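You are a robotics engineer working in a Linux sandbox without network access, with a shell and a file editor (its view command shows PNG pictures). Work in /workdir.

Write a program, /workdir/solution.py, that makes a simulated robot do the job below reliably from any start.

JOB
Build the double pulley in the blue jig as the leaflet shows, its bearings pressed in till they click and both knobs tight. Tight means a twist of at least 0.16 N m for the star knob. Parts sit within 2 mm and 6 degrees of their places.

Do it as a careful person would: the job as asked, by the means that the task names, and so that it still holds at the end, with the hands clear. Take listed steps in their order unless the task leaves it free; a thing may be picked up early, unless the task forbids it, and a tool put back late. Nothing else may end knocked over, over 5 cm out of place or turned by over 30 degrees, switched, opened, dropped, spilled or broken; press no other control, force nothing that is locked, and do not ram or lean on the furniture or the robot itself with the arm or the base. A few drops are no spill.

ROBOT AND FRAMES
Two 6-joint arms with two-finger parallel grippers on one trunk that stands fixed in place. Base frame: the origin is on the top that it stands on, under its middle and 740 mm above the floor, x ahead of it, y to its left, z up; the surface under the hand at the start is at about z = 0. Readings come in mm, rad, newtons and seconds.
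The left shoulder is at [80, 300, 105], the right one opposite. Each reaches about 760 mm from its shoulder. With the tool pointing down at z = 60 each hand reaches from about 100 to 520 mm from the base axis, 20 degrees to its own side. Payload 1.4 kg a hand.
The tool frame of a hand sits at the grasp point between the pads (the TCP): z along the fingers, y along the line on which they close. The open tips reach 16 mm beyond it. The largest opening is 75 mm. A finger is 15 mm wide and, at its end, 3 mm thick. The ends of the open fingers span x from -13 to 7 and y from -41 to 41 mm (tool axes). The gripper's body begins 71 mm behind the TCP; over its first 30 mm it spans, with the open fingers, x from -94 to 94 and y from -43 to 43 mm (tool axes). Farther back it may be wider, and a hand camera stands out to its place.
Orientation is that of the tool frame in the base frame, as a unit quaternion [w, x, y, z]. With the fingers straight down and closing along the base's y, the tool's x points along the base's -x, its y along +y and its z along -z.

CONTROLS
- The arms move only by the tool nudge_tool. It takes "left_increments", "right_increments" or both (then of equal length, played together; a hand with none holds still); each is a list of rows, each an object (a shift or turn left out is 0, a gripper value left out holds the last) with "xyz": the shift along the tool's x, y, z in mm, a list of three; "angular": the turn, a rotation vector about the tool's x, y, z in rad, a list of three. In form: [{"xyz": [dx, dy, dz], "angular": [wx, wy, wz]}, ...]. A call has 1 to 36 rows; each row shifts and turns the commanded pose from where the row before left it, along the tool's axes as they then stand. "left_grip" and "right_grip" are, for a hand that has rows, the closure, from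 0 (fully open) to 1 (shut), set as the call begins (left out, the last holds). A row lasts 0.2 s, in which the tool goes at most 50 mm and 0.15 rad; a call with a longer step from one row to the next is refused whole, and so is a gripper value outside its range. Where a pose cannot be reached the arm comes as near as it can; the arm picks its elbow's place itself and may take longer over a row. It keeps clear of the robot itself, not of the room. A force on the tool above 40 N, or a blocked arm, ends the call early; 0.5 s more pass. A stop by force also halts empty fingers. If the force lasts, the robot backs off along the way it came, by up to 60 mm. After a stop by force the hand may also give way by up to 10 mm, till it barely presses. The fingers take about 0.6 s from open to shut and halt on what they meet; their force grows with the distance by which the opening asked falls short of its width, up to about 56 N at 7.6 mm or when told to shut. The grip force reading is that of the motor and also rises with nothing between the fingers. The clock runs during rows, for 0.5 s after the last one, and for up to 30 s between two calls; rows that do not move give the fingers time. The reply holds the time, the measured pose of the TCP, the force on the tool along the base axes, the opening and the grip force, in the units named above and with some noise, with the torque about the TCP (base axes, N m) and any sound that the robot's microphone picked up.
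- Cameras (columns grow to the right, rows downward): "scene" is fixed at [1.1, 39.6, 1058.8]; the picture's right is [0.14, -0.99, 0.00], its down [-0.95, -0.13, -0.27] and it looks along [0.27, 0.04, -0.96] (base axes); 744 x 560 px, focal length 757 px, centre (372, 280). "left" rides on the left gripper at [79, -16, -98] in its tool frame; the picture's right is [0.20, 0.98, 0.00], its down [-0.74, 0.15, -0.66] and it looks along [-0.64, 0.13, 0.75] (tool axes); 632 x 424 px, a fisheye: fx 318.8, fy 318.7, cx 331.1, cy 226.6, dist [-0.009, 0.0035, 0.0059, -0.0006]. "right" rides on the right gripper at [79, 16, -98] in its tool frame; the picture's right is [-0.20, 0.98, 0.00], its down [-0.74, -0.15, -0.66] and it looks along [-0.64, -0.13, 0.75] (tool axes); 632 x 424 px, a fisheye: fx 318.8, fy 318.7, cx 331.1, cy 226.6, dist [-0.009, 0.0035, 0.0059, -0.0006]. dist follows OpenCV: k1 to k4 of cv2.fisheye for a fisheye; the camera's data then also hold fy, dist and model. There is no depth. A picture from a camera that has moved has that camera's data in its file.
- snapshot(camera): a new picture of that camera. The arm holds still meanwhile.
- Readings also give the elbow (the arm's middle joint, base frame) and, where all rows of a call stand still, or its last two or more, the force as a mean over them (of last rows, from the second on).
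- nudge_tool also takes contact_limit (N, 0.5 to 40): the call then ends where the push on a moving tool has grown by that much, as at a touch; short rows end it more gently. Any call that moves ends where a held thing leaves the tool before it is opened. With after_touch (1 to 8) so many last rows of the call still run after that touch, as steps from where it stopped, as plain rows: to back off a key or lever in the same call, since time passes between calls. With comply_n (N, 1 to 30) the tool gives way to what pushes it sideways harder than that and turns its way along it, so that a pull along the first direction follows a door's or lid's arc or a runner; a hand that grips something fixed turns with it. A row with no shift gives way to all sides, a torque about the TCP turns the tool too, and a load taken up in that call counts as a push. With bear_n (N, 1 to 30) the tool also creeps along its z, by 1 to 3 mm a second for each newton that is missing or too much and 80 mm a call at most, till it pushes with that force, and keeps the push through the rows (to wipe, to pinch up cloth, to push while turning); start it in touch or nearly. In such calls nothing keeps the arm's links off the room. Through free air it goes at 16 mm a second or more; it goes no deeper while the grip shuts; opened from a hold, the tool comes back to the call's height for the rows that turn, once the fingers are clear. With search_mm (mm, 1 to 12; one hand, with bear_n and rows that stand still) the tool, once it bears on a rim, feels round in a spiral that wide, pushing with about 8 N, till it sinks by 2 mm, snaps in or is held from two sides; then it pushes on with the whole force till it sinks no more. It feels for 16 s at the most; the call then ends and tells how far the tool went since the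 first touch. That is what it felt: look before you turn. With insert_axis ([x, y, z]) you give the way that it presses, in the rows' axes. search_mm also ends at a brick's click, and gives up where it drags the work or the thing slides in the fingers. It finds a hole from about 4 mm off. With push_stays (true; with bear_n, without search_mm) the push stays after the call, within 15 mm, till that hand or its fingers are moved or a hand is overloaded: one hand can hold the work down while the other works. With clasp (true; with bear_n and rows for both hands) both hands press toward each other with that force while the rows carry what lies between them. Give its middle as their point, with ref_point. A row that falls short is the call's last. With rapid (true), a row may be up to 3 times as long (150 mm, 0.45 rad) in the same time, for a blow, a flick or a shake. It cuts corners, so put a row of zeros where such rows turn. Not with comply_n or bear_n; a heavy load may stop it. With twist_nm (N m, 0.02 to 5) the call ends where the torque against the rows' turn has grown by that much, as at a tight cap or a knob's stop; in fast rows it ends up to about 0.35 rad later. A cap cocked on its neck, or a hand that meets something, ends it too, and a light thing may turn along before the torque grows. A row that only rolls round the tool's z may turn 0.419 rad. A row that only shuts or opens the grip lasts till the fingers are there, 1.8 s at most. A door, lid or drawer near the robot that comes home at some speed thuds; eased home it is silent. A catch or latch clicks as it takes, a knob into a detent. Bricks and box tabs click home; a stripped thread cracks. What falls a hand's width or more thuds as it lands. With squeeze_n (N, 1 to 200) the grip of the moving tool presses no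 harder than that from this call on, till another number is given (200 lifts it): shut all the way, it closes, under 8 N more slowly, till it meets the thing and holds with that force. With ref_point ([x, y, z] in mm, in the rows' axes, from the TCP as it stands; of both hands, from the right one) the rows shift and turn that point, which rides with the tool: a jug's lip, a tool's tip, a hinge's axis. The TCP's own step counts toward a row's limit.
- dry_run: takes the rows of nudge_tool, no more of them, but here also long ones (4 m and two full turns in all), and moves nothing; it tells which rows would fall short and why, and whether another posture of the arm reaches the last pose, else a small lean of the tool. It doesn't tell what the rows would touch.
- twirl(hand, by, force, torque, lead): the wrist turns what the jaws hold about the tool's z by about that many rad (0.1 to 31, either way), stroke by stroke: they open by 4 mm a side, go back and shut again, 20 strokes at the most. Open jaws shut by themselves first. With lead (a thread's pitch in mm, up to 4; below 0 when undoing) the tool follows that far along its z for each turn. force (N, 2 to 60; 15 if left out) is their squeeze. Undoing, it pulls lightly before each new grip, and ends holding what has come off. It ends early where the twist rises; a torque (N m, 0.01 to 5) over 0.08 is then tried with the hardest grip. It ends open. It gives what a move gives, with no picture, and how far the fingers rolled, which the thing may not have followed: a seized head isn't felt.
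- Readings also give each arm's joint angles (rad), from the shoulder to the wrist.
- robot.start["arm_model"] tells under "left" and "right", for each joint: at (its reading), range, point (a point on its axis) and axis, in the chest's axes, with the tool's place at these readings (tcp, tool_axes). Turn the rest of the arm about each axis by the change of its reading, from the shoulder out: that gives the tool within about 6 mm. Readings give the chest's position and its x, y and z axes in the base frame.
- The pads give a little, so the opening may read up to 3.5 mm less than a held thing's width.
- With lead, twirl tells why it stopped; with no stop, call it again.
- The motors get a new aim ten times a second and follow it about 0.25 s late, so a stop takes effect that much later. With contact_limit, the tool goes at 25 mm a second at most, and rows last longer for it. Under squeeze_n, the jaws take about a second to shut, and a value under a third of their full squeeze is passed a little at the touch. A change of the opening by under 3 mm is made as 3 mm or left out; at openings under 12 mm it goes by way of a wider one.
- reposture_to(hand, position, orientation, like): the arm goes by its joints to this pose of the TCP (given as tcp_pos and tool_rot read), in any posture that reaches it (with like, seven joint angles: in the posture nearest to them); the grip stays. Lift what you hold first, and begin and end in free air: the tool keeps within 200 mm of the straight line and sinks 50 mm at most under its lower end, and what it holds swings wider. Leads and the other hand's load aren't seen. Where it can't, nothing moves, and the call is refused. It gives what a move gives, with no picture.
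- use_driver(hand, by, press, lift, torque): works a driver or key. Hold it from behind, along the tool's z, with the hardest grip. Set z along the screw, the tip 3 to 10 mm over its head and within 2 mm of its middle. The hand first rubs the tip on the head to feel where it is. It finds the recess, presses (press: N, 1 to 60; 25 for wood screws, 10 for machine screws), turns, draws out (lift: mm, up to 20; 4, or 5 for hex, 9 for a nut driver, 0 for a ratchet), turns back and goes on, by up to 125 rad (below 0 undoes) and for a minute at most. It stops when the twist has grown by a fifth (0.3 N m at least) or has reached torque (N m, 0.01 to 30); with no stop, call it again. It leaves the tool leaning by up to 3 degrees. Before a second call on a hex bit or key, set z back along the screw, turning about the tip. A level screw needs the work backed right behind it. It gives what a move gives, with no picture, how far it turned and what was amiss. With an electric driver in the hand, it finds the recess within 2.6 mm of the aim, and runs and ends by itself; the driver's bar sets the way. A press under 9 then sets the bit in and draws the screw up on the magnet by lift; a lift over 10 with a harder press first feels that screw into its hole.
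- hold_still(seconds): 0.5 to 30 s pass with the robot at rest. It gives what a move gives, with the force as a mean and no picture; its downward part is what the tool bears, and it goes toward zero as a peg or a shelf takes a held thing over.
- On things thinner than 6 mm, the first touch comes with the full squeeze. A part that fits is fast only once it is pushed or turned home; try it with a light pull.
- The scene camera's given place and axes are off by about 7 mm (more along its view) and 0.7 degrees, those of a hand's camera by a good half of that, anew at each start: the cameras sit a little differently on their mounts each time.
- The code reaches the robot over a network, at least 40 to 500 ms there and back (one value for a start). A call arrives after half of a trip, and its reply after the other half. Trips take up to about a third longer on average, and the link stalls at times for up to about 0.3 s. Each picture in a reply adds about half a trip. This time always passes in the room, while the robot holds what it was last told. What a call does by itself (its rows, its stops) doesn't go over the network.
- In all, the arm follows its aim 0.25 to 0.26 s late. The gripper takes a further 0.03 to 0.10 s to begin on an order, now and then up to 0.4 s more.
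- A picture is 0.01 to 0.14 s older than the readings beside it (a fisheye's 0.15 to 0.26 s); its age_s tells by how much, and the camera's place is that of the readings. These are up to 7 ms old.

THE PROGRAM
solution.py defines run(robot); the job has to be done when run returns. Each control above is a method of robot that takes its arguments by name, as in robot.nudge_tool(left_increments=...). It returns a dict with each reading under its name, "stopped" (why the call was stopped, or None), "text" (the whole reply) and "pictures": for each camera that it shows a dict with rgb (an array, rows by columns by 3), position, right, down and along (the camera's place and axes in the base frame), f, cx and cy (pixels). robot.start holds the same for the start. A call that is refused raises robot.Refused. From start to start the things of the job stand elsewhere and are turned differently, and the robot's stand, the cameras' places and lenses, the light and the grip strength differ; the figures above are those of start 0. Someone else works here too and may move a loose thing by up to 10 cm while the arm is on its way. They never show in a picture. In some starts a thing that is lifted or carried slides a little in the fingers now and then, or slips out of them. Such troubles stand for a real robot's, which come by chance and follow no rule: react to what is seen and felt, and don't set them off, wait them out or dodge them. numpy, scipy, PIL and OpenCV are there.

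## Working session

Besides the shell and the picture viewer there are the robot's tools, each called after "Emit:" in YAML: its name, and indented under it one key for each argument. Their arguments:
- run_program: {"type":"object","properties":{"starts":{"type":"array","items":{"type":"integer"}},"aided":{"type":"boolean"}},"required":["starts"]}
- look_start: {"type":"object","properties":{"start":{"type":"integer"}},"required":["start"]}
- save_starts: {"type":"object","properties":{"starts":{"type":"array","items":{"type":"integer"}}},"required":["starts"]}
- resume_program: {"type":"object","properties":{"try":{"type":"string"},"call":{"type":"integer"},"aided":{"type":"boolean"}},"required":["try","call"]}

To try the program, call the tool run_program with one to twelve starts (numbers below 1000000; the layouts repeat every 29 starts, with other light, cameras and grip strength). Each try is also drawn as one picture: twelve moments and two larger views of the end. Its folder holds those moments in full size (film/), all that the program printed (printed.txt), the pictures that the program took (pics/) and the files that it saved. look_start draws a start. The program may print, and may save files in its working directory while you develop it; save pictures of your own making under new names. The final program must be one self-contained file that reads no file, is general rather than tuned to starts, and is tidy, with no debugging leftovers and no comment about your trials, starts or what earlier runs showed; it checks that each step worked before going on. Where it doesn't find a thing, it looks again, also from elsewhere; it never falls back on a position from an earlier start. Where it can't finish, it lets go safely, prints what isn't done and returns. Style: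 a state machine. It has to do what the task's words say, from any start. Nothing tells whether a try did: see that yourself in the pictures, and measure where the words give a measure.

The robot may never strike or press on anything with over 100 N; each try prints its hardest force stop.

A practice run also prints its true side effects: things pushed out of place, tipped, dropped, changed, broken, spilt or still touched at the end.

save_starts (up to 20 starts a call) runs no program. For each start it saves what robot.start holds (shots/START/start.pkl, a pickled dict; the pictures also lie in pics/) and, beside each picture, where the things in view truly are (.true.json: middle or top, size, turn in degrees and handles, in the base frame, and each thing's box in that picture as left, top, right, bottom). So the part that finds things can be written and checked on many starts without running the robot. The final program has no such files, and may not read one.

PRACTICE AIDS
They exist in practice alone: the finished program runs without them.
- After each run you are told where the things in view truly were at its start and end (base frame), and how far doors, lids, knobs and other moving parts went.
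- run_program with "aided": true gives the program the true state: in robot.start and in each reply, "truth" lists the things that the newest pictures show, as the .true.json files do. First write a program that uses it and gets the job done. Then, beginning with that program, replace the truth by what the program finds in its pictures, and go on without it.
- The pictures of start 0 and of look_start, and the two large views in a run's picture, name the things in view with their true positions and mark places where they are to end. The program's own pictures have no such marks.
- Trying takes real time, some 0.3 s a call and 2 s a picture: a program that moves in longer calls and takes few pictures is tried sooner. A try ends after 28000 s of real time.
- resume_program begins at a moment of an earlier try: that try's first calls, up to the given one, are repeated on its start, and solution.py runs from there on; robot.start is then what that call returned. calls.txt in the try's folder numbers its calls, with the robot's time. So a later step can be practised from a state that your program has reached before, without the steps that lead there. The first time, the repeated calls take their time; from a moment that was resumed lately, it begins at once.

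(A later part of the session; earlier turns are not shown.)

```bash
cd /workdir && cat src/30_jig.py src/35_parts.py
```

```text
# ----------------------------------------------------------------------------
# The jig. Its frame lies on the table under its middle, x away from the robot.
# ----------------------------------------------------------------------------

JIG_HALF = np.array([41.95, 100.0])
JIG_TOP = 8.1
COLLAR_TOP = 14.4
AXLES = np.array([[0.0, 40.0, 0.0], [0.0, -40.0, 0.0]])
JIG_CORNERS = np.array([[x * JIG_HALF[0], y * JIG_HALF[1], JIG_TOP] for x, y in ((1, 1), (-1, 1), (-1, -1), (1, -1))])
HEX_FLATS = ring(1.0, 0.0, 6)


def jig_outline(eye, inner_edges, collars):
    """The jig's edges as seen from a point in its frame; the first 96 points are its silhouette, side by side."""
    outline, facing = Outline(), []
    for start, end in zip(JIG_CORNERS, np.roll(JIG_CORNERS, -1, 0)):
        along = (end - start) / norm(end - start)
        outward = np.cross(along, UP)
        slope = (eye - start) @ outward / eye[2]
        drop = JIG_TOP * UP * (slope > 0)
        outline.line(start + 4 * along - drop, end - 4 * along - drop, outward, 'jig', 'table', 24)
        if slope > 0.3 and inner_edges:
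            facing.append((start + 4 * along - 0.1 * outward, end - 4 * along - 0.1 * outward, outward, 16))
    for axle in AXLES if collars else ():
        for outward in HEX_FLATS:
            middle, along = axle + 15.0 * outward + COLLAR_TOP * UP, 5 * np.cross(UP, outward)
            if (eye - middle) @ outward > 0.35 * eye[2]:
                facing.append((middle - along, middle + along, outward, 5))
    for start, end, outward, count in facing:
        outline.line(start, end, outward, 'jig', 'darker', count)
    return outline


def fit_jig(picture, jig, shift, turn, reaches, collars=True, cover=None):
    """The jig in a picture, if it may be so far off its pose; cover is the outline of what lies on top."""
    start, cover = inverse(picture.pose) @ jig, cover or Outline()
    eye, spread = apply(inverse(jig), picture.pose[:3, 3]), [shift] * 3 + [turn] * 3
    outline = jig_outline(eye, False, False).include(cover, pose())
    fit = Fit(picture, outline, lambda x: start @ small_pose(x), spread, reaches, 2.5)
    outline = jig_outline(inverse(fit.local)[:3, 3], True, collars).include(cover, pose())
    fit = Fit(picture, outline, lambda x: start @ small_pose(x), spread, (2, 2), 1.5, fit.x)
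    fit.sides = fit.good[:96].reshape(4, 24).sum(1)
    return fit


def find_jig(picture):
    """The jig's fit in a picture from a roughly known place, or None."""
    plan = Plan(picture, (60, -400), (620, 400), 5.0)
    yaws = np.radians(np.arange(-90, 90, 7.5))
    scores = plan.slabs('jig', JIG_TOP, JIG_HALF, 20, yaws) * ramp(plan.ring('table', 0, 60, 125, 0.6), 0.1, 0.6)
    for _, place, index in plan.peaks(scores.max(0), 0.35, 100, 2):
        jig = flat_pose(*place, yaws[scores[(slice(None), *index)].argmax()])
        fit = fit_jig(picture, jig, 12, 0.06, (20, 12, 7, 4))
        if fit.sides.min() >= 6 and fit.sides.sum() >= 50 and fit.pose[2, 2] > 0.98 and abs(fit.pose[2, 3]) < 50:
            return fit
    return None


# ----------------------------------------------------------------------------
# The parts. A part's frame lies in the middle of its underside, z up.
# ----------------------------------------------------------------------------

class Kind:
    """A kind of part: its measures, how it shows on a map of the table, and its edges."""

    name = ''
    radius = height = 0.0
    rests_at = off_centre = 0.0
    period = None
    least_score = 0.25
    least_share = 0.55
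    press_opening = press_level = 0.0
    grip_turn = 6
    material, pieces, rims = '', (), ()
    tilt = 0.0

    @property
    def part(self):
        return self

    def score(self, plan):
        """For each cell, how much the map looks like this part standing there."""
        raise NotImplementedError

    def outline(self, eye):
        """The part's edges as seen from a point in its frame."""
        raise NotImplementedError

    def any_outline(self, eye):
        """The edges that show from any side: those of the part's pieces, and the rims on the face toward the eye."""
        outline = silhouette(self.pieces, eye)
        for radius, level, *sides in self.rims:
            if (eye[2] - level) * np.sign(level - 1) > 0.45 * norm(eye):
                shaded = sides[1:] == ['darker', True]
                outline.circle(radius, level, *sides, keep=averted(eye, 0.3) if shaded else None, count=60 if shaded else 24)
        return outline

    def underside(self):
        return ring(self.radius, 0.0, 8)

    def guesses(self, plan, most=4):
        return [(score, flat_pose(*place, 0.0, self.rests_at))
                for score, place, _ in plan.peaks(self.score(plan), self.least_score, 1.5 * self.radius, most)]

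    def fit(self, picture, part, spread, reaches, pivot=None):
        """The part in a picture, if it may be off its pose by spread: shifts and turns in the pivot's axes."""
        pivot, spread = part if pivot is None else pivot, np.array(spread, float)
        before, after = inverse(picture.pose) @ pivot, inverse(pivot) @ part
        free = np.eye(6)[(spread > 0) & ((np.arange(6) < 5) | (self.period is not None))]
        outline = self.outline(inverse(before @ after)[:3, 3])
        return Fit(picture, outline, lambda x: before @ small_pose(x @ free) @ after, free @ spread, reaches, 1.5)

    def settle(self, picture, guess, reaches, level_spread=0.5):
        """The best fit of a part that lies about at a guessed pose, whichever way it is turned."""
        turns = np.arange(-1, 2) * self.period / 3 if self.period is not None and self.period < np.pi else [0.0]
        fits = [self.fit(picture, guess @ flat_pose(0, 0, turn), (5, 5, level_spread, 0, 0, 0.5), reaches) for turn in turns]
        return max(fits, key=lambda fit: fit.merit)

    def grip(self, yaw, pitch):
        """The hand's poses in the part's frame when it grips the part."""
        rot, slope, rise = tool_rot(yaw, pitch), np.abs(np.tan(pitch)) + 1e-6, self.touch_level - self.tip_level
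        ahead = np.where(pitch >= 0, rise * slope - np.minimum(0.5 * rise * (slope + 1 / slope), PAD_HALF),
                         np.minimum(0.35 * rise / slope, PAD_HALF)) - self.off_centre
        lowest_corner = np.stack([ahead * np.cos(yaw), ahead * np.sin(yaw), self.tip_level + 0 * ahead], -1)
        return pose(lowest_corner - np.where(pitch >= 0, PAD_HALF, -PAD_HALF)[..., None] * rot[..., 0] - TIP * rot[..., 2], rot)


def facing(eye, least):
    """Chooses the outward directions that point toward an eye by more than least."""
    return lambda out: out[:, :2] @ eye[:2] > least * norm(eye[:2])


def averted(eye, least):
    return facing(-eye, least)


class Bolt(Kind):
    name, radius, height, period = 'axle bolt', 10.0, 51.0, np.pi / 3
    tip_level, touch_level, width, gape = 17.0, 24.0, 10.0, 30.0
    least_score, least_share = 0.25, 0.6
    pieces = (rod(4.9, 6.2, 51, 16), 'any', 'lighter'), (rod(9.8, 0, 6.2, 6), 'any', 'lighter')
    material = 'steel glare'

    def score(self, plan):
        head = ramp(plan.ring('steel', 6.4, 5, 8.5), 0.15, 0.7) * plan.ring('table', 3, 14, 19, 0.6)
        return head * plan.ring('grey black', 45, 0, 4) * (1 - 0.7 * plan.ring('grey black', 47, 10.5, 13.5))

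    def outline(self, eye):
        outline = Outline()
        for outward in HEX_FLATS:
            if outward @ eye > -0.85 * norm(eye[:2]) or norm(eye[:2]) < 0.05 * eye[2]:
                middle, along = 8.5 * outward + 6.2 * UP, 3.4 * np.cross(UP, outward)
                outline.line(middle - along, middle + along, outward, 'steel', 'other', 5)
        across = np.cross(UP, eye) / norm(eye[:2])
        for outward in (across, -across):
            outline.line(4.9 * outward + 38 * UP, 4.9 * outward + 49 * UP, outward, 'grey black', 'other', 6)
        return outline.circle(4.4, 50.8, 'grey black', 'other', keep=averted(eye, 0.4), count=20)


class Plate(Kind):
    name, radius, height, rests_at, period = 'side plate', 67.0, 3.0, 16.0, 2 * np.pi
    tip_level, touch_level, width, gape = -2.0, 1.5, 55.6, 72.0
    least_score, press_opening, press_level, grip_turn = 0.5, 6.0, 3.0, 180
    pieces = (np.array([(x, y, z) for x in (-66, 66) for y in (-27.8, 27.8) for z in (0, 3)]), 'paint', 'other'),
    material = 'paint'
    holes = np.array([[40.0, 0, 0], [-40.0, 0, 0]])
    shape = np.array([27.8, 67.8, 67.8, 14.0, 5.4])

    def any_outline(self, eye):
        return self.outline(eye)

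    def underside(self):
        return np.array([(x, y, 0.0) for x in (-66, -33, 0, 33, 66) for y in (-26, 26)])

    def guesses(self, plan, most=3):
        coarse = Plan(plan.picture, plan.cells[0, 0], plan.cells[-1, -1], 5.0)
        yaws = np.radians(np.arange(-180, 0, 7.5))
        scores = coarse.slabs('paint', 19, (64, 27), 12, yaws)
        return [(score, flat_pose(*place, yaws[scores[(slice(None), *index)].argmax()] + turn, self.rests_at))
                for score, place, index in coarse.peaks(scores.max(0), self.least_score, 55, most) for turn in (0, np.pi)]

    def outline(self, eye):
        half, nose, tail, corner, hole = self.shape
        edge = Outline().circle(half, 3, 'paint', 'other', keep=lambda out: out[:, 0] > 0, count=32, centre=(nose - half, 0))
        edge.line((-tail, corner - half + 2, 3), (-tail, half - corner - 2, 3), (-1, 0, 0), 'paint', 'other', 5)
        for sign in (-1, 1):
            edge.line((corner - tail, sign * half, 3), (nose - half, sign * half, 3), (0, sign, 0), 'paint', 'other', 16)
            edge.circle(corner, 3, 'paint', 'other', keep=lambda out: (out[:, 0] < 0) & (sign * out[:, 1] > 0),
                        count=24, centre=(corner - tail, sign * (half - corner)))
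        edge.points[((eye - edge.points) * edge.outward).sum(1) > 0, 2] = 0
        for centre in self.holes:
            edge.circle(hole, 3, 'paint', 'other', True, facing(eye - centre, 0.0), 16, centre[:2])
        return edge


class Bush(Kind):
    name, radius, height = 'flanged bush', 13.0, 9.0
    tip_level, touch_level, width, gape = 4.8, 7.2, 15.0, 32.0
    press_opening, press_level = 19.0, 2.5
    pieces = (rod(12.9, 0, 2.4), 'brass glare', 'other'), (rod(7.5, 2.4, 8.7), 'brass glare', 'other')
    material = 'brass glare'
    rims = (5.4, 0, 'brass glare', 'any', True), (5.4, 8.5, 'brass glare', 'any', True)

    def score(self, plan):
        flange = plan.ring('brass', 2, 8, 12) + 0.6 * plan.ring('glare', 2, 8, 12) * ramp(plan.ring('brass', 5, 0, 14), 0, 0.1)
        return flange * plan.ring('table', 0, 17, 22, 0.6)

    def outline(self, eye):
        if norm(eye) > 175:
            outline = Outline().circle(13, 0, 'brass glare', 'other', keep=facing(eye, 0))
            outline.circle(13, 2.5, 'brass glare', 'other', keep=lambda out: averted(eye, 0)(out) & ~averted(eye, 0.85)(out))
            return outline.circle(5.4, 8.5, 'brass glare', 'darker', True, count=16)
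        sides, slant = ('brass glare black', 'table jig paint'), norm(eye[:2]) / eye[2]
        outline = Outline().circle(12.9, 0, 'brass glare', 'other', keep=facing(eye, 0.6))
        outline.circle(12.9, 1.3, *sides, keep=lambda out: facing(eye, -0.3)(out) & ~facing(eye, 0.6)(out))
        if slant > 0.9:
            outline.circle(12.9, 2.3, *sides, keep=lambda out: averted(eye, 0.3)(out) & ~averted(eye, 0.75)(out))
            return outline.circle(7.5, 8.5, *sides, keep=averted(eye, 0.6), count=40)
        outline.circle(12.9, 2.3, *sides, keep=averted(eye, 0.3))
        sides = 'brass black', 'table jig paint white'
        return outline.circle(5.5, 8.3, *sides, True, facing(eye, 0.55), 24).circle(5.5, 0, *sides, True, averted(eye, 0.55), 24)


class Wheel(Kind):
    name, radius, height = 'pulley wheel', 29.0, 16.0
    tip_level, touch_level, width, gape = 1.2, 9.0, 58.0, 75.0
    least_score, press_opening, press_level = 0.45, 45.0, 16.0
    shape = np.array([29.1, 14.2, 28.9, 0.0])
    pieces = (rod(29, 0, 14.6), 'black', 'other'),
    material = 'black'
    rims = (7.8, 0, 'black', 'darker', True), (14.6, 16, 'black', 'darker', True)

    def score(self, plan):
        return plan.ring('black', 16, 17, 27) * plan.ring('table', 8, 37, 44, 0.6)

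    def outline(self, eye):
        rim, top, lower_rim, bottom = self.shape
        outline = Outline().circle(rim, top, 'black', 'other', keep=averted(eye, 0.05), count=64)
        return outline.circle(lower_rim, bottom, 'black', 'other', keep=facing(eye, 0.15), count=64)


class Bearing(Kind):
    name, radius, height = 'ball bearing', 14.5, 10.0
    tip_level, touch_level, width, gape = 4.0, 7.5, 29.0, 45.0
    press_opening, press_level = 18.0, 10.0
    shape = np.array([12.27, 7.95])
    pieces = (rod(14.5, 0, 10), 'any', 'any'),
    material = 'steel glare seal'
    rims = [(radius, level, 'seal', 'other', hole) for radius, hole in ((12.27, False), (7.95, True)) for level in (0, 10)]

    def score(self, plan):
        return (plan.ring('seal', 10, 8.5, 12) * (1 - plan.ring('seal', 10, 0, 6)) * (1 - plan.ring('seal wood', 10, 15, 19))
                * ramp(plan.ring('table', 5, 21, 26, 0.6), 0.1, 0.6))

    def outline(self, eye):
        return Outline().circle(self.shape[0], 10, 'seal', 'other', count=40).circle(self.shape[1], 10, 'seal', 'other', True, count=28)


class Spacer(Kind):
    name, radius, height = 'spacer', 10.0, 8.0
    tip_level, touch_level, width, gape = 2.0, 5.5, 20.0, 36.0
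    press_opening, press_level = 14.5, 8.0
    shape = np.array([10.0, 5.3])
    pieces = (rod(10, 0, 8), 'grey', 'any'),
    material = 'grey'
    rims = (5.3, 0, 'grey', 'any', True), (5.3, 8, 'grey', 'any', True)

    def score(self, plan):
        return plan.ring('white', 8, 6, 9.5) * (1 - 0.9 * plan.ring('white', 8, 0, 3.5)) * plan.ring('table', 4, 16, 21, 0.6)

    def outline(self, eye):
        if norm(eye) > 175:
            return Outline().circle(self.shape[0], 8, 'white', 'darker', count=36).circle(self.shape[1], 8, 'white', 'darker', True, count=24)
        outline = Outline().circle(self.shape[0], 8, 'grey', 'any', keep=averted(eye, 0.2), count=40)
        return outline.circle(self.shape[0], 0, 'grey', 'any', keep=facing(eye, 0.3), count=40).circle(self.shape[1], 8, 'grey', 'any', True, count=24)


class Washer(Kind):
    name, radius, height, rests_at = 'washer', 13.5, 2.5, 16.0
    tip_level, touch_level, width, gape = -2.3, 1.3, 27.0, 37.0
    press_opening, press_level = 18.0, 2.5
    shape = np.array([13.42, 5.5])
    pieces = (rod(13.42, 0, 2.5), 'grey glare', 'other'),
    material = 'steel glare'
    rims = (5.5, 2.5, 'grey glare', 'other', True),

    def score(self, plan):
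        return (plan.ring('steel glare', 18.5, 7.5, 12.5) * plan.ring('wood table', 12, 18, 22, 0.6)
                * ramp(plan.ring('wood', 8, 16, 26), 0.05, 0.3))

    def outline(self, eye):
        steel = 'steel glare' if norm(eye) > 175 else 'grey glare'
        return Outline().circle(self.shape[0], 2.5, steel, 'other', count=40).circle(self.shape[1], 2.5, steel, 'other', True, count=20)


class Knob(Kind):
    name, radius, height, period = 'star knob', 19.0, 21.0, 2 * np.pi / 5
    tip_level, touch_level, width, gape = 5.0, 15.0, 35.0, 52.0
    off_centre, grip_turn = 2.5, 36
    pieces = [(np.vstack([rod(3.8, 9, 19.5, 12) + 14.7 * out, rod(6, 8.5, 20.5, 12) + 8.5 * out]), 'black', 'other') for out in ring(1.0, 0.0, 5)]
    pieces.append((rod(10.5, 0, 8.5), 'brass glare', 'other'))
    material = 'black brass glare'
    rims = (10.5, 0, 'brass glare', 'other'), (6, 0, 'brass glare', 'other', True), (8.8, 20.5, 'brass glare', 'darker')
    shape = np.array([8.8, 6.0, 20.5, 18.4, 20.0, 8.0, 3.8])

    def score(self, plan):
        return (ramp(plan.ring('brass glare', 21, 5.5, 8.5), 0.05, 0.5) * plan.ring('black', 17, 10.5, 14)
                * plan.ring('table', 10, 26, 32, 0.6))

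    def outline(self, eye):
        insert, hole, top, lobe, high, low, tip = self.shape
        outline = Outline().circle(insert, top, 'brass glare', 'darker', count=28).circle(hole, top, 'brass glare', 'darker', True, count=16)
        for out in ring(1.0, 0.0, 5):
            for keep, level in ((averted(eye, 0.1), high), (facing(eye, 0.1), low)):
                outline.circle(tip, level, 'black', 'other', keep=lambda normals: keep(normals) & (normals @ out > 0.4),
                               count=20, centre=(lobe - tip) * out[:2])
        return outline


class Fallen(Kind):
    """A part as it may lie after a fall, tipped about y. This frame lies on the table, under the point to grip it by.

    Let go with a tilt of no more than rights_within, the part falls onto a better side."""

    least_share = 0.6

    def __init__(self, part, tilt=0.0, middle=(0, 0, 0), width=0.0, rights_within=0.0):
        self.whole, self.name, self.tilt, self.rights_within = part, part.name, tilt, rights_within
        rot, corners = spin(1, tilt), np.vstack([piece[0] for piece in part.pieces])
        self.lie = pose((-(rot @ middle)[0], 0, -(corners @ rot[2]).min()), rot)
        self.corners = apply(self.lie, corners)
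        self.radius, self.height = norm(self.corners[:, :2]).max(), self.corners[:, 2].max()
        self.period, self.grip_turn = (part.period, part.grip_turn) if tilt in (0, np.pi) else (2 * np.pi, 180)
        if tilt:
            self.touch_level = apply(self.lie, middle)[2]
            self.tip_level, self.width, self.gape = max(self.touch_level - 6, 1.0), width, min(width + 22, 75.0)
        else:
            self.touch_level, self.tip_level, self.width, self.gape = part.touch_level, part.tip_level, part.width, part.gape
            self.off_centre = part.off_centre

    @property
    def part(self):
        return self.whole

    def underside(self):
        return self.corners[::len(self.corners) // 24 + 1]

    def guesses(self, plan, most=4):
        low, high = self.corners.min(0), self.corners.max(0)
        middle, half = (low + high) * [0.5, 0, 0], (high - low)[:2] * [0.43, 0.2 if self.part is BOLT else 0.4]
        yaws = np.radians(np.arange(0, 180, 15)) if self.grip_turn == 180 else np.zeros(1)
        scores = plan.slabs(self.part.material, 0.6 * self.height, half, 14, yaws)
        scores *= 0.4 + 0.6 * plan.ring(GROUND, 0, 0.8 * self.radius, self.radius + 16, 0.6) ** 2
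        return [(score, flat_pose(*place, yaws[scores[(slice(None), *index)].argmax()] + turn) @ pose(-middle))
                for score, place, index in plan.peaks(scores.max(0), self.least_score, self.radius, most)
                for turn in ((0, np.pi) if len(yaws) > 1 else (0,))]

    def outline(self, eye):
        return Outline().include(self.part.any_outline(apply(inverse(self.lie), eye)), self.lie)

    def edge(self, picture, part):
        """The outer edge, as a picture has it for a pose of this frame."""
        eye = apply(inverse(part @ self.lie), picture.pose[:3, 3])
        return Outline().include(silhouette(self.part.pieces, eye), self.lie)

    def settle(self, picture, guess, reaches, level_spread=0.5):
        """The part may also lie askew on something low; it has to be of its own colours, and to stand out from the ground."""
        flat = self.fit(picture, super().settle(picture, guess, reaches, level_spread).pose, (3, 3, level_spread, 0, 0, 0.3), (4, 2))
        askew = flat
        for steps in (reaches, (3, 2)):
            askew = self.fit(picture, askew.pose, (14, 14, 14, 0.25, 0.25, 0.3), steps)
        edge = self.edge(picture, askew.pose)
        around, within = (apply(askew.pose, edge.points + step * edge.outward) for step in (3, -2))
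        askew.merit -= 0.15 * picture.share('table', around) - 0.03
        fit = askew if askew.merit > flat.merit and -3 < askew.pose[2, 3] < 55 and askew.pose[2, 2] > 0.8 else flat
        plain = ramp(picture.share(GROUND, around), 0.4, 0.75) * ramp(picture.share(self.part.material, within), 0.1, 0.3)
        fit.share, fit.merit = plain * fit.share, plain * fit.merit
        return fit


class LyingBolt(Fallen):
    def settle(self, picture, guess, reaches, level_spread=0.5):
        """Its flanks mirror the table and its edges are faint, so it is placed by areas."""
        colours, view, edge = Colours(picture.rgb(0.7)), picture.open_view(), self.edge(picture, guess)
        x, y, yaw = mesh(np.arange(-9, 9.1, 1.5), np.arange(-9, 9.1, 1.5), np.arange(-0.25, 0.26, 0.05))
        poses = guess @ pose(np.stack([x, y, 0 * x], -1), spin(2, yaw))

        def mean(image, points):
            return picture.sample((image * view).astype(np.float32), picture.project(apply(poses, points))).sum(-1) / max(len(points), 1)

        table = picture.sample(colours.value, picture.project(apply(guess, edge.points + 9 * edge.outward)))
        plain = colours['table'] * ramp(colours.value / (np.percentile(table, 60) + 1e-3), 0.72, 0.92)
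        ridge = apply(self.lie, np.linspace(2, 49, 24)[:, None] * UP) + 3.5 * UP
        head = (edge.points - 1.5 * edge.outward)[apply(inverse(self.lie), edge.points)[:, 2] < 6.3]
        scores = (mean(colours[BOLT.material], ridge) * ramp(mean(colours['table'], edge.points + 4 * edge.outward), 0.5, 0.9)
                  * (0.3 + 0.7 * mean(1 - plain, head)) * (0.5 + 0.5 * mean(plain, edge.points + 2.5 * edge.outward)))
        best = poses[scores.argmax()]
        return SimpleNamespace(pose=best, local=inverse(picture.pose) @ best, share=1.2 * scores.max(), merit=0.6 * scores.max())


GROUND = 'table wood jig paint'
BOLT, PLATE, BUSH, WHEEL, BEARING, SPACER, WASHER, KNOB = KINDS = (
    Bolt(), Plate(), Bush(), Wheel(), Bearing(), Spacer(), Washer(), Knob())
POSTURES = {
    BOLT: (BOLT, LyingBolt(BOLT, 1.65, (0, 0, 38), 10, 0.06)),
    PLATE: (Fallen(PLATE),),
    BUSH: (Fallen(BUSH), Fallen(BUSH, np.pi, (0, 0, 1), 26, 1.15)),
    WHEEL: (Fallen(WHEEL), Fallen(WHEEL, np.pi, (0, 0, 6), 58, 1.15), Fallen(WHEEL, np.pi / 2, (0, 0, 8), 58, 0.6)),
    BEARING: (Fallen(BEARING), Fallen(BEARING, np.pi / 2, (0, 0, 5), 29, 0.6)),
    SPACER: (Fallen(SPACER), Fallen(SPACER, np.pi / 2, (0, 0, 4), 20, 0.6)),
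    WASHER: (Fallen(WASHER),),
    KNOB: (Fallen(KNOB), Fallen(KNOB, np.pi, (0, 0, 12), 35, 1.6), Fallen(KNOB, 1.06, (-4.5, 0, 14), 35, 0.2),
           Fallen(KNOB, np.pi / 2, (-4.5, 0, 14), 35, 0.2), Fallen(KNOB, -np.pi / 2, (-4.5, 0, 14), 35, 0.2))}


def find_parts(picture, kinds, middle, reach):
    """The parts that a picture shows within reach of a point: their kinds, scores and fits."""
    plan, fits, found = Plan(picture, middle[:2] - reach, middle[:2] + reach, 2.0), [], []
    for kind in kinds:
        reaches = (16, 8, 4, 2) if kind.part is PLATE else (5, 2) if kind in KINDS else (10, 5, 2)
        fits += [(kind, score, kind.settle(picture, guess, reaches)) for score, guess in kind.guesses(plan)]
    for kind, score, fit in sorted(fits, key=lambda entry: -entry[2].merit):
        if fit.share >= kind.least_share and not any(
                other.part is kind.part and norm(fit.pose[:2, 3] - known.pose[:2, 3]) < np.clip(kind.radius + other.radius, 20, 45)
                for other, _, known in found):
            found.append((kind, score, fit))
    return found
```

```bash
cd /workdir && cat src/40_model.py src/45_arm.py src/50_room.py
```

```text
# ----------------------------------------------------------------------------
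# Where a hand truly is, learnt from pictures of the jig.
# ----------------------------------------------------------------------------

class ArmModel:
    """The hand's true pose for read joint angles: offsets, sag and play of the joints, and the arm's seat."""

    SPREAD = np.concatenate([np.radians([4, 3, 3, 3, 3, 3]), np.radians([0.05, 0.08, 0.5, 1.2]), np.radians([0.15, 0.15]),
                             [25, 25, 1.5], [1.0, 1.0, 1.0], np.radians([0.4, 0.4, 0.4])])
    USUAL = np.concatenate([np.zeros(6), np.radians([0, 0, 0.75, 2.2]), np.radians([0.1, 0.03]), np.zeros(9)])

    def __init__(self, side, mount):
        self.side, self.mount = side, mount
        self.terms = self.USUAL.copy()
        self.sights = []

    def errors(self, joints, play, terms):
        errors = terms[:6] + 0 * joints
        errors[..., 1:5] += terms[6:10] * gravity_torques(self.side, joints)[..., 1:5]
        errors[..., [0, 5]] -= terms[10:12] * np.asarray(play)
        return errors

    def hand(self, joints, play=(0, 0), terms=None):
        terms = self.terms if terms is None else terms
        tool = forward(self.side, joints + self.errors(joints, play, terms))
        return shifted(tool, terms[12:15]) @ small_pose(terms[15:])

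    def joints(self, hand, play=(0, 0)):
        """The joint readings at which the hand is truly at these poses."""
        true = backward(self.side, shifted(hand @ inverse(small_pose(self.terms[15:])), -self.terms[12:15]))
        return true - self.errors(true - self.errors(true, play, self.terms), play, self.terms)

    def learn(self, picture, corners, seen):
        """Adds a picture in which points with known places were seen at these places in the camera's frame."""
        self.sights.append((picture.joints, picture.play, corners, seen))
        joints, play, corners, seen = (np.array(column) for column in zip(*self.sights))
        seen = seen / norm(seen)[..., None]

        def residuals(x):
            cameras = self.hand(joints, play, self.USUAL + x * self.SPREAD) @ self.mount
            local = apply(inverse(cameras), corners)
            return np.concatenate([(local / norm(local)[..., None] - seen).ravel() / 0.003, x])

        robust = np.concatenate([np.full(seen.size, 3.0), np.full(len(self.SPREAD), 30.0)])
        x = least_squares(residuals, (self.terms - self.USUAL) / self.SPREAD, 4, robust if len(seen) > 3 else None)
        self.terms = self.USUAL + x * self.SPREAD
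        self.misfit = residuals(x)[:seen.size].reshape(len(seen), -1).std(1)


# ----------------------------------------------------------------------------
# An arm: moves to true poses, grips and looks.
# ----------------------------------------------------------------------------

FULL_OPENING = 75.0
TIP_POINT = np.array([0.0, 0.0, TIP])


class Setback(Exception):
    """A step did not work."""


def turn_between(first, second):
    return np.arccos(np.clip(((first[..., :3, :3] * second[..., :3, :3]).sum((-1, -2)) - 1) / 2, -1, 1))


class Arm:
    def __init__(self, robot, side):
        self.robot, self.side = robot, side
        self.joints, self.play, self.clicks = None, np.zeros(2), 0
        self.read(robot.start)
        self.aim = self.tool
        self.model = ArmModel(side, inverse(self.tool) @ Picture(robot.start['pictures'][side]).pose)
        self.load = None

    def read(self, reply):
        w, x, y, z = reply[self.side + '_tool_rot']
        self.tool = pose(reply[self.side + '_tcp_pos'], Rotation.from_quat([x, y, z, w]).as_matrix())
        self.opening = reply[self.side + '_gripper_width']
        self.force = np.array(reply[self.side + '_wrist_force'])
        self.torque = np.array(reply[self.side + '_ft_torque'])
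        self.stopped = reply['stopped']
        self.clicks += any(line.startswith('heard') and ('snap' in line or 'click' in line) for line in reply['text'].splitlines())
        self.passes(backward(self.side, self.tool))

    def passes(self, joints):
        """Keeps track of the side on which the first and the last joint have taken up their play."""
        if self.joints is not None:
            self.play = np.clip(self.play + (joints - self.joints)[[0, 5]] / 0.0018, -1, 1)
        self.joints = joints

    @property
    def hand(self):
        return self.model.hand(self.joints, self.play)

    def room(self, hands):
        return joint_room(self.model.joints(hands))

    def within_reach(self, hands):
        """These poses, leaning away from the shoulder about the fingertips as far as the joints need it."""
        tips = apply(hands, TIP_POINT[None])[..., 0, :]
        outward = (tips - shoulder(self.side)) * [1, 1, 0]
        axis = np.cross(outward / norm(outward)[..., None], UP)
        result, room = hands.copy(), self.room(hands)
        for lean in np.arange(0.04, 1.0, 0.04):
            if np.all(room > 0.05):
                break
            rot = from_rotvec(lean * axis) @ hands[..., :3, :3]
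            leaning = pose(tips - TIP * rot[..., 2], rot)
            better = (room <= 0.05) & (self.room(leaning) > room)
            result = np.where(better[..., None, None], leaning, result)
            room = self.room(result)
        return result

    def send(self, path, opening=None, onward=False, wait=0, **options):
        """Runs through joint angles after wait still rows, from where the arm is or, if onward, from its last aim."""
        path = np.reshape(path, (-1, 6))
        if not np.isfinite(path).all():
            raise Setback('out of the %s arm\'s reach' % self.side)
        tools = np.concatenate([(self.aim if onward else self.tool)[None], forward(self.side, path)])
        rows = [{}] * wait + [{'xyz': step[:3, 3].tolist(), 'angular': to_rotvec(step[:3, :3]).tolist()}
                              for step in inverse(tools[:-1]) @ tools[1:]]
        if opening is not None:
            options[self.side + '_grip'] = float(np.clip(1 - opening / FULL_OPENING, 0, 1))
        for first in range(0, len(rows), 36):
            reply = self.robot.nudge_tool(**{self.side + '_increments': rows[first:first + 36]}, **options)
            if reply['stopped'] or 'would meet' in reply['text']:
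                break
        for joints in path[:-1] if len(path) > 3 and not reply['stopped'] else ():
            self.passes(joints)
        self.read(reply)
        self.aim = self.tool if self.stopped else tools[-1]
        if self.load is not None and opening is None and not self.holds():
            raise Setback('the %s slipped out of the %s hand' % (self.load.kind.name, self.side))
        if 'would meet' in reply['text']:
            raise Setback('the robot\'s own body is in the %s arm\'s way' % self.side)

    def holds(self):
        return self.load is not None and self.opening > 0.6 * self.load.kind.width

    def glide(self, waypoints, opening=None):
        """Goes through free air by way of these joint angles, starting and ending gently."""
        corners = np.vstack([self.joints, waypoints])
        if not np.isfinite(corners).all():
            raise Setback('out of the %s arm\'s reach' % self.side)
        dense = np.vstack([np.linspace(a, b, 20, endpoint=False) for a, b in zip(corners, corners[1:])] + [corners[-1]])
        tools = forward(self.side, dense)
        effort = np.max([norm(np.diff(tools[:, :3, 3], axis=0)) / 36, turn_between(tools[:-1], tools[1:]) / 0.115,
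                         np.abs(np.diff(dense, axis=0)).max(1) / 0.14], 0)
        spent = np.concatenate([[0], np.cumsum(effort + 1e-6)])
        shares = np.cumsum([0.5] + [1.0] * int(spent[-1]) + [0.5, 0.2])
        path = np.stack([np.interp(shares / shares[-1] * spent[-1], spent, column) for column in dense.T], 1)
        self.send(path, opening)
        if not self.stopped and norm(self.tool[:3, 3] - self.aim[:3, 3]) > 14:
            note('glide off', self.tool[:3, 3] - self.aim[:3, 3])
            self.send(np.linspace(self.joints, path[-1], 4)[1:])
        if self.stopped:
            raise Setback('the %s arm was stopped on its way' % self.side)

    def line(self, target, step, start=None):
        """Joint angles along the straight line to a true pose, at most step apart."""
        start = self.hand if start is None else start
        turn, shift = to_rotvec(start[:3, :3].T @ target[:3, :3]), target[:3, 3] - start[:3, 3]
        count = int(np.ceil(max(norm(shift) / step, norm(turn) / 0.11, 0.5)))
        shares = np.arange(1, count + 1)[:, None] / count
        hands = pose(start[:3, 3] + shares * shift, start[:3, :3] @ from_rotvec(shares * turn))
        moves = (self.model.joints(target, self.play) - self.joints)[[0, 5]]
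        path = self.model.joints(hands, np.where(np.abs(moves) > 0.0006, np.sign(moves), self.play))
        if joint_room(path).min() < -0.02:
            raise Setback('out of the %s arm\'s reach' % self.side)
        return path

    def miss(self, target):
        """Where the fingertips are, from where a pose has them."""
        return apply(self.hand, TIP_POINT) - apply(target, TIP_POINT)

    def move(self, target, aside=2.0, high=3.0, step=10.0, tries=4, opening=None):
        """Goes straight through free air to a true pose, and corrects till it is that near."""
        for attempt in range(tries):
            miss = self.miss(target)
            if opening is None and norm(miss[:2]) + 8 * turn_between(self.hand, target) < aside and abs(miss[2]) < high:
                break
            self.send(self.line(target, step), opening)
            opening = None
            if self.stopped:
                raise Setback('the %s arm was stopped on its way' % self.side)

    @property
    def aimed(self):
        return self.model.hand(backward(self.side, self.aim), self.play)

    def push(self, target, step=4.0, **options):
        """Shifts the aim straight to a true pose; what is in the way bears the soft joints' force."""
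        self.send(self.line(target, step, self.aimed), onward=True, **options)

    def sink(self, target, stride=3.2):
        """Lowers the hand to a pose in strides and stops where something bears it; True if it does."""
        height = self.aimed[2, 3] - target[2, 3]
        for height in np.linspace(height, 0, max(int(np.ceil(height / stride)), 1) + 1)[1:]:
            before = self.hand[2, 3]
            self.push(shifted(target, height * UP), stride / 2)
            if self.stopped or (self.lag() > 2.4 and before - self.hand[2, 3] < 0.5 * stride):
                return True
        return False

    def lag(self):
        return self.hand[2, 3] - self.aimed[2, 3]

    def ease(self, lift=0.0):
        """Takes the push off what the hand bears on."""
        self.push(shifted(self.aimed, (self.lag() + lift) * UP))

    def set_jaws(self, opening):
        self.send([], opening, True, 1)

    def look(self):
        picture = Picture(self.robot.snapshot(camera=self.side)['pictures'][self.side])
        picture.joints, picture.play, picture.opening = self.joints, self.play, self.opening
        return self.place_picture(picture)

    def place_picture(self, picture):
        """Sets a picture's pose and hidden part by what is known of the arm by now."""
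        picture.pose = self.model.hand(picture.joints, picture.play) @ self.model.mount
        picture.hidden[:] = 0
        hide_fingers(picture, self.model.mount, picture.opening)
        return picture

    def find_fingers(self, pictures):
        """Finds the camera's true seat on the hand from pictures of the open fingers."""
        for picture in pictures:
            picture.hidden[:] = 0
        fits = [fit_fingers(picture, self.model.mount, picture.opening) for picture in pictures]
        shifts = [fit.x for fit in fits if fit.share > max(0.45, 0.8 * max(other.share for other in fits))]
        if not shifts:
            raise Setback('the %s fingers do not show' % self.side)
        self.model.mount = pose(-np.median(shifts, 0)) @ self.model.mount

    def tucked(self, swing, roll=0.0, radius=230.0):
        """A high pose near the shoulder; swing and roll count outward from straight ahead."""
        swing, roll = SIDES[self.side] * np.asarray(swing), SIDES[self.side] * np.asarray(roll)
        place = np.stack([radius * np.cos(swing), radius * np.sin(swing), 55 + 0 * swing], -1) + shoulder(self.side)
        return pose(place, tool_rot(swing + roll))


# ----------------------------------------------------------------------------
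# The room: what lies where, and how near a hand would come to it.
# ----------------------------------------------------------------------------

LEAFLET_HALF, LEAFLET_SLOPE, LEAFLET_LENGTH = 210.0, np.radians(60), 297.0


def hand_points(opening):
    """Points on the lower side of the fingers, the gripper, its camera and the wrist."""
    body = [(x, y, z) for x, front in ((-94, -71), (-60, -71), (-20, -71), (20, -71), (60, -78), (94, -84))
            for y in (-43, 0, 43) for z in (front, -101)] + [(0, -70, -90), (0, 70, -90)]
    return np.vstack([finger_points(opening), body, ring(55, -160, 8) - [44, 0, 0], ring(100, -240, 12) - [44, 0, 0]])


class Thing:
    """A part that lies loose, or seems to."""

    def __init__(self, kind, where):
        self.kind, self.pose = kind, where
        self.belief = self.quality = 0.0
        self.relays = 0


class Room:
    """A map of the table in the base frame, built up from the hands' pictures."""

    CELL, LOW, HIGH = 4.0, np.array([-160.0, -800.0]), np.array([880.0, 800.0])
    MARGINS = ((-8, 8.0), (-4, 4.0), (2, 6.0), (7, 1.0), (14, 0.3), (24, 0.1), (8, 1.5))

    def __init__(self, overview):
        self.cells = Plan.grid(self.LOW, self.HIGH, self.CELL)
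        self.overview = Plan(overview, self.LOW, self.HIGH, self.CELL).layer('table', 0, 0) > 0.6
        self.forget_ground()
        self.jig = self.leaflet = None
        self.things = []
        self.built = []
        self.fallen = set()
        self.shoulders = {side: shoulder(side)[:2] for side in SIDES}

    def forget_ground(self):
        self.flat, self.bare, self.white, self.seen, self.searched = np.zeros((5,) + self.cells.shape[:2], np.float32)

    def add_ground(self, picture):
        plan, eye = Plan(picture, self.LOW, self.HIGH, self.CELL), picture.pose[:3, 3]
        near = norm(self.cells - eye[:2]) < 2.2 * eye[2]
        seen = near * plan.level(0)[1]
        self.seen += seen
        self.bare += seen * plan.layer('table', 0, 0)
        self.white += seen * plan.layer('white', 3, 0)
        self.flat = np.maximum(self.flat, near * plan.layer(GROUND, 0, 0))
        return plan

    def find_leaflet(self, plan):
        """Places the leaflet where white begins behind bare table, beyond the jig; returns how well it fits."""
        bare, white = ((layer + 0.1) / (self.seen + 0.3) for layer in (self.bare, self.white))
        local = apply(inverse(self.jig), np.dstack([self.cells, 0 * self.seen]))
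        behind, best = (np.abs(local[..., 0] - 200) < 100) & (np.abs(local[..., 1]) < 120), (0.0, None)
        for yaw in yaw_of(self.jig) + np.radians(np.arange(-15, 16, 1.5)):
            def strip(layer, near, far, inner, outer):
                def shape(x, y):
                    ahead, aside = x * np.cos(yaw) + y * np.sin(yaw), np.abs(y * np.cos(yaw) - x * np.sin(yaw))
                    return (ahead > near) & (ahead < far) & (aside >= inner) & (aside < outer)
                return plan.mean(layer, outer + 20, shape)
            score = (strip(white, 2, 16, 0, LEAFLET_HALF) * strip(bare, -16, -2, 0, LEAFLET_HALF) * behind
                     * (1 - 0.3 * strip(white, 2, 16, LEAFLET_HALF + 5, LEAFLET_HALF + 40)))
            if score.max() > best[0]:
                best = score.max(), flat_pose(*self.cells[np.unravel_index(score.argmax(), score.shape)], yaw)
        self.leaflet = best[1]
        return best[0]

    def on_leaflet(self, place, margin=0.0):
        local = apply(inverse(self.leaflet), place)
        return (local[..., 0] > -margin) & (np.abs(local[..., 1]) < LEAFLET_HALF + margin)

    def in_jig(self, place, margin=0.0):
        return (np.abs(apply(inverse(self.jig), place)[..., :2]) < JIG_HALF + margin).all(-1)

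    def postures(self, kinds):
        """How parts of these kinds may lie."""
        return [posture for kind in kinds for posture in (POSTURES[kind] if kind in self.fallen else (kind,))]

    def is_look_alike(self, kind, where, eye):
        """Whether what seems to be a fallen part is something that has been there before."""
        middle = apply(where, kind.corners.mean(0))
        sight = (middle - eye) / norm(middle - eye)
        loose = [thing for part in KINDS for thing in self.loose(part) if part is not kind.part or thing.kind is BOLT]
        for thing in self.built + loose:
            axis = apply(thing.pose, np.linspace(0, thing.kind.height, 6)[:, None] * UP)
            if norm(np.cross(axis - eye, sight)).min() < 11 and (thing.kind is not PLATE or kind.part is PLATE):
                return True
        return kind.tilt != 0 and self.flat[norm(self.cells - middle[:2]) < 8].mean() < 0.6

    def add_parts(self, picture, middle=None, reach=280):
        """Notes the loose parts that a picture shows."""
        eye = picture.pose[:3, 3]
        middle = picture.on_level(picture.centre * [1, 0.5], 0) if middle is None else middle
        for kind, score, fit in find_parts(picture, self.postures(KINDS), middle, reach):
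            place, distance = fit.pose[:3, 3], norm(fit.local[:3, 3])
            if distance > 400 or self.on_leaflet(place) or (self.in_jig(place) if kind in KINDS else self.is_look_alike(kind, fit.pose, eye)):
                continue
            thing = next((thing for thing in self.things if thing.kind.part is kind.part
                          and norm(thing.pose[:2, 3] - place[:2]) < (30 if kind.tilt and thing.kind.tilt else 14)), None)
            if thing is None:
                thing = Thing(kind, fit.pose)
                self.things.append(thing)
            quality = fit.merit * min(1.0, score / 0.6) * min(1.0, 260 / distance) ** 2
            thing.belief += quality if kind in KINDS else 2 * quality
            if kind not in KINDS: note('fallen', kind.name, kind.tilt, place, fit.pose[2, 2], fit.share, fit.merit, quality, truths(kind.name, near=place))
            if quality > thing.quality:
                thing.kind, thing.quality = kind, quality
                thing.pose = flat_pose(*place[:2], yaw_of(fit.pose), kind.rests_at) if kind in KINDS else fit.pose
        inside = cv2.erode(picture.open_view(), np.ones((31, 31)), borderValue=0)
        pixels = picture.project(np.dstack([self.cells, 10 + 0 * self.seen]))
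        self.searched += picture.sample(inside, pixels) * (norm(self.cells - eye[:2]) < min(250, 1.15 * eye[2]))

    def lift(self, thing):
        """A loose part has been taken up."""
        self.things.remove(thing)
        self.flat[norm(self.cells - thing.pose[:2, 3]) < thing.kind.radius + 6] = 1

    def lay(self, thing, spot):
        """A part has been laid on the bare table."""
        if thing.kind.rests_at:
            self.fallen.add(thing.kind)
            thing.kind = POSTURES[thing.kind][0]
        thing.pose, thing.quality, thing.belief, thing.relays = spot, 0.3, 3.0, thing.relays + 1
        self.things.append(thing)

    def hints(self, overview, kinds):
        """The places at which the fixed camera seems to show parts of these kinds that are not known yet."""
        plan = Plan(overview, self.LOW, self.HIGH, 2.0)
        return [guess[:2, 3] for kind in self.postures(kinds) for _, guess in kind.guesses(plan, 6)
                if all(norm(thing.pose[:2, 3] - guess[:2, 3]) > 25 for thing in self.things if thing.belief > 0.45)]

    def drop_ghosts(self, picture):
        """Forgets the loose parts in whose places a picture shows bare table."""
        table, view = Colours(picture.rgb(0.8))['table'].astype(np.float32), picture.open_view()
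        for thing in [thing for thing in self.things if not thing.kind.tilt]:
            pixels = picture.project(apply(thing.pose, thing.kind.part.underside() * 0.7 + min(thing.kind.height, 6) * UP))
            if (norm(thing.pose[:3, 3] - picture.pose[:3, 3]) < 330 and picture.sample(view, pixels).min() > 0.9
                    and picture.sample(table, pixels).mean() > 0.6):
                note('ghost', thing.kind.name, thing.pose[:2, 3])
                self.things.remove(thing)

    def unsearch(self, place):
        """Counts the table as less searched, the more so the nearer to a place."""
        self.searched = np.minimum(self.searched, 3 * ramp(norm(self.cells - place[:2]), 50, 300) - 2)

    def loose(self, kind):
        """The parts of a kind that are believed in, the surest first."""
        sure = [thing for thing in self.things if thing.kind.part is kind and thing.belief > 0.45 and not any(
            other.belief > thing.belief and norm(other.pose[:2, 3] - thing.pose[:2, 3]) < 18 for other in self.things)]
        return sorted(sure, key=lambda thing: -thing.belief)

    def bare_cells(self):
        return (self.bare > 0.6 * self.seen) & (self.seen > 0.5)

    def table_top(self):
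        """The cells between those where table has been seen; walls may stand beyond them."""
        bare = cv2.morphologyEx((self.bare_cells() | self.overview).astype(np.uint8), cv2.MORPH_OPEN, np.ones((9, 9)))
        bare[norm(self.cells - [200, 0]) < 200] = 1
        rim = cv2.convexHull(cv2.findNonZero(bare))
        return cv2.fillConvexPoly(0 * bare, cv2.convexHull(np.vstack([rim, rim * [1, 0]]).astype(np.int32)), 1) > 0

    def widened(self, layer, margin):
        size = 2 * round(abs(margin) / self.CELL) + 1
        return (cv2.dilate if margin > 0 else cv2.erode)(layer, cv2.getStructuringElement(cv2.MORPH_ELLIPSE, (size, size)))

    def heights(self, without=None, open_axles=()):
        """Maps of how high things stand, widened by each of the margins; the last is of unknown clutter."""
        points = np.dstack([self.cells, 0 * self.seen])
        known, heights = np.zeros((2,) + self.seen.shape, np.float32)

        def stand(where, height):
            heights[where] = np.maximum(heights[where], height[where] if np.ndim(height) else height)

        axles = apply(self.jig, AXLES[list(open_axles)]) if open_axles else np.zeros((0, 3))
        built = [thing for thing in self.built if np.all(norm(axles[:, :2] - thing.pose[:2, 3]) > 45)]
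        for thing in built + [thing for kind in KINDS for thing in self.loose(kind)]:
            local = apply(inverse(thing.pose), points)
            gap = norm(local[..., :2]) - thing.kind.radius
            if thing.kind.part is PLATE:
                gap = (np.abs(local[..., :2]) - [68, 28]).max(-1)
            known[gap < 14] = 1
            if thing is not without:
                stand(gap < 0, thing.pose[2, 3] + thing.kind.height)
        strange = (self.flat < 0.5) & (self.seen > 0.5) & (known == 0)
        if self.jig is not None:
            strange &= ~self.in_jig(points, 10)
            stand(self.in_jig(points), JIG_TOP)
        if self.leaflet is not None:
            ahead = apply(inverse(self.leaflet), points)[..., 0]
            strange &= ~self.on_leaflet(points, 16)
            stand(self.on_leaflet(points, 6), np.minimum((ahead + 6) * np.tan(LEAFLET_SLOPE), LEAFLET_LENGTH))
        stand(self.widened(np.uint8(self.table_top()), -12) == 0, 900)
        post = np.mean(list(self.shoulders.values()), 0) - [60, 0]
        strange &= norm(self.cells - post) > 60
        stand(norm(self.cells - post) < 42, 70)
        stand(norm(self.cells - post) < 22, 900)
        for place in self.shoulders.values():
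            strange &= (np.abs(self.cells - place) > [52, 118]).any(-1)
            stand(norm(self.cells - place) < 40, 130)
        clutter = np.float32(82) * cv2.morphologyEx(strange.astype(np.uint8), cv2.MORPH_OPEN, np.ones((7, 7)))
        layers = [heights] * (len(self.MARGINS) - 1) + [clutter]
        return np.array([self.widened(layer, margin) for layer, (margin, _) in zip(layers, self.MARGINS)])

    def crowding(self, heights, hands, points):
        """For poses of a hand with points on it: 0 if they are well clear, over 6 if they would touch."""
        points = apply(hands, points)
        index = np.clip(np.round((points[..., :2] - self.LOW) / self.CELL), 0, np.array(self.seen.shape) - 1).astype(int)
        under = heights[:, index[..., 0], index[..., 1]]
        return sum(cost * ((layer > 0) & (points[..., 2] < layer + margin / 2)).any(-1)
                   for layer, (margin, cost) in zip(under, self.MARGINS))
```

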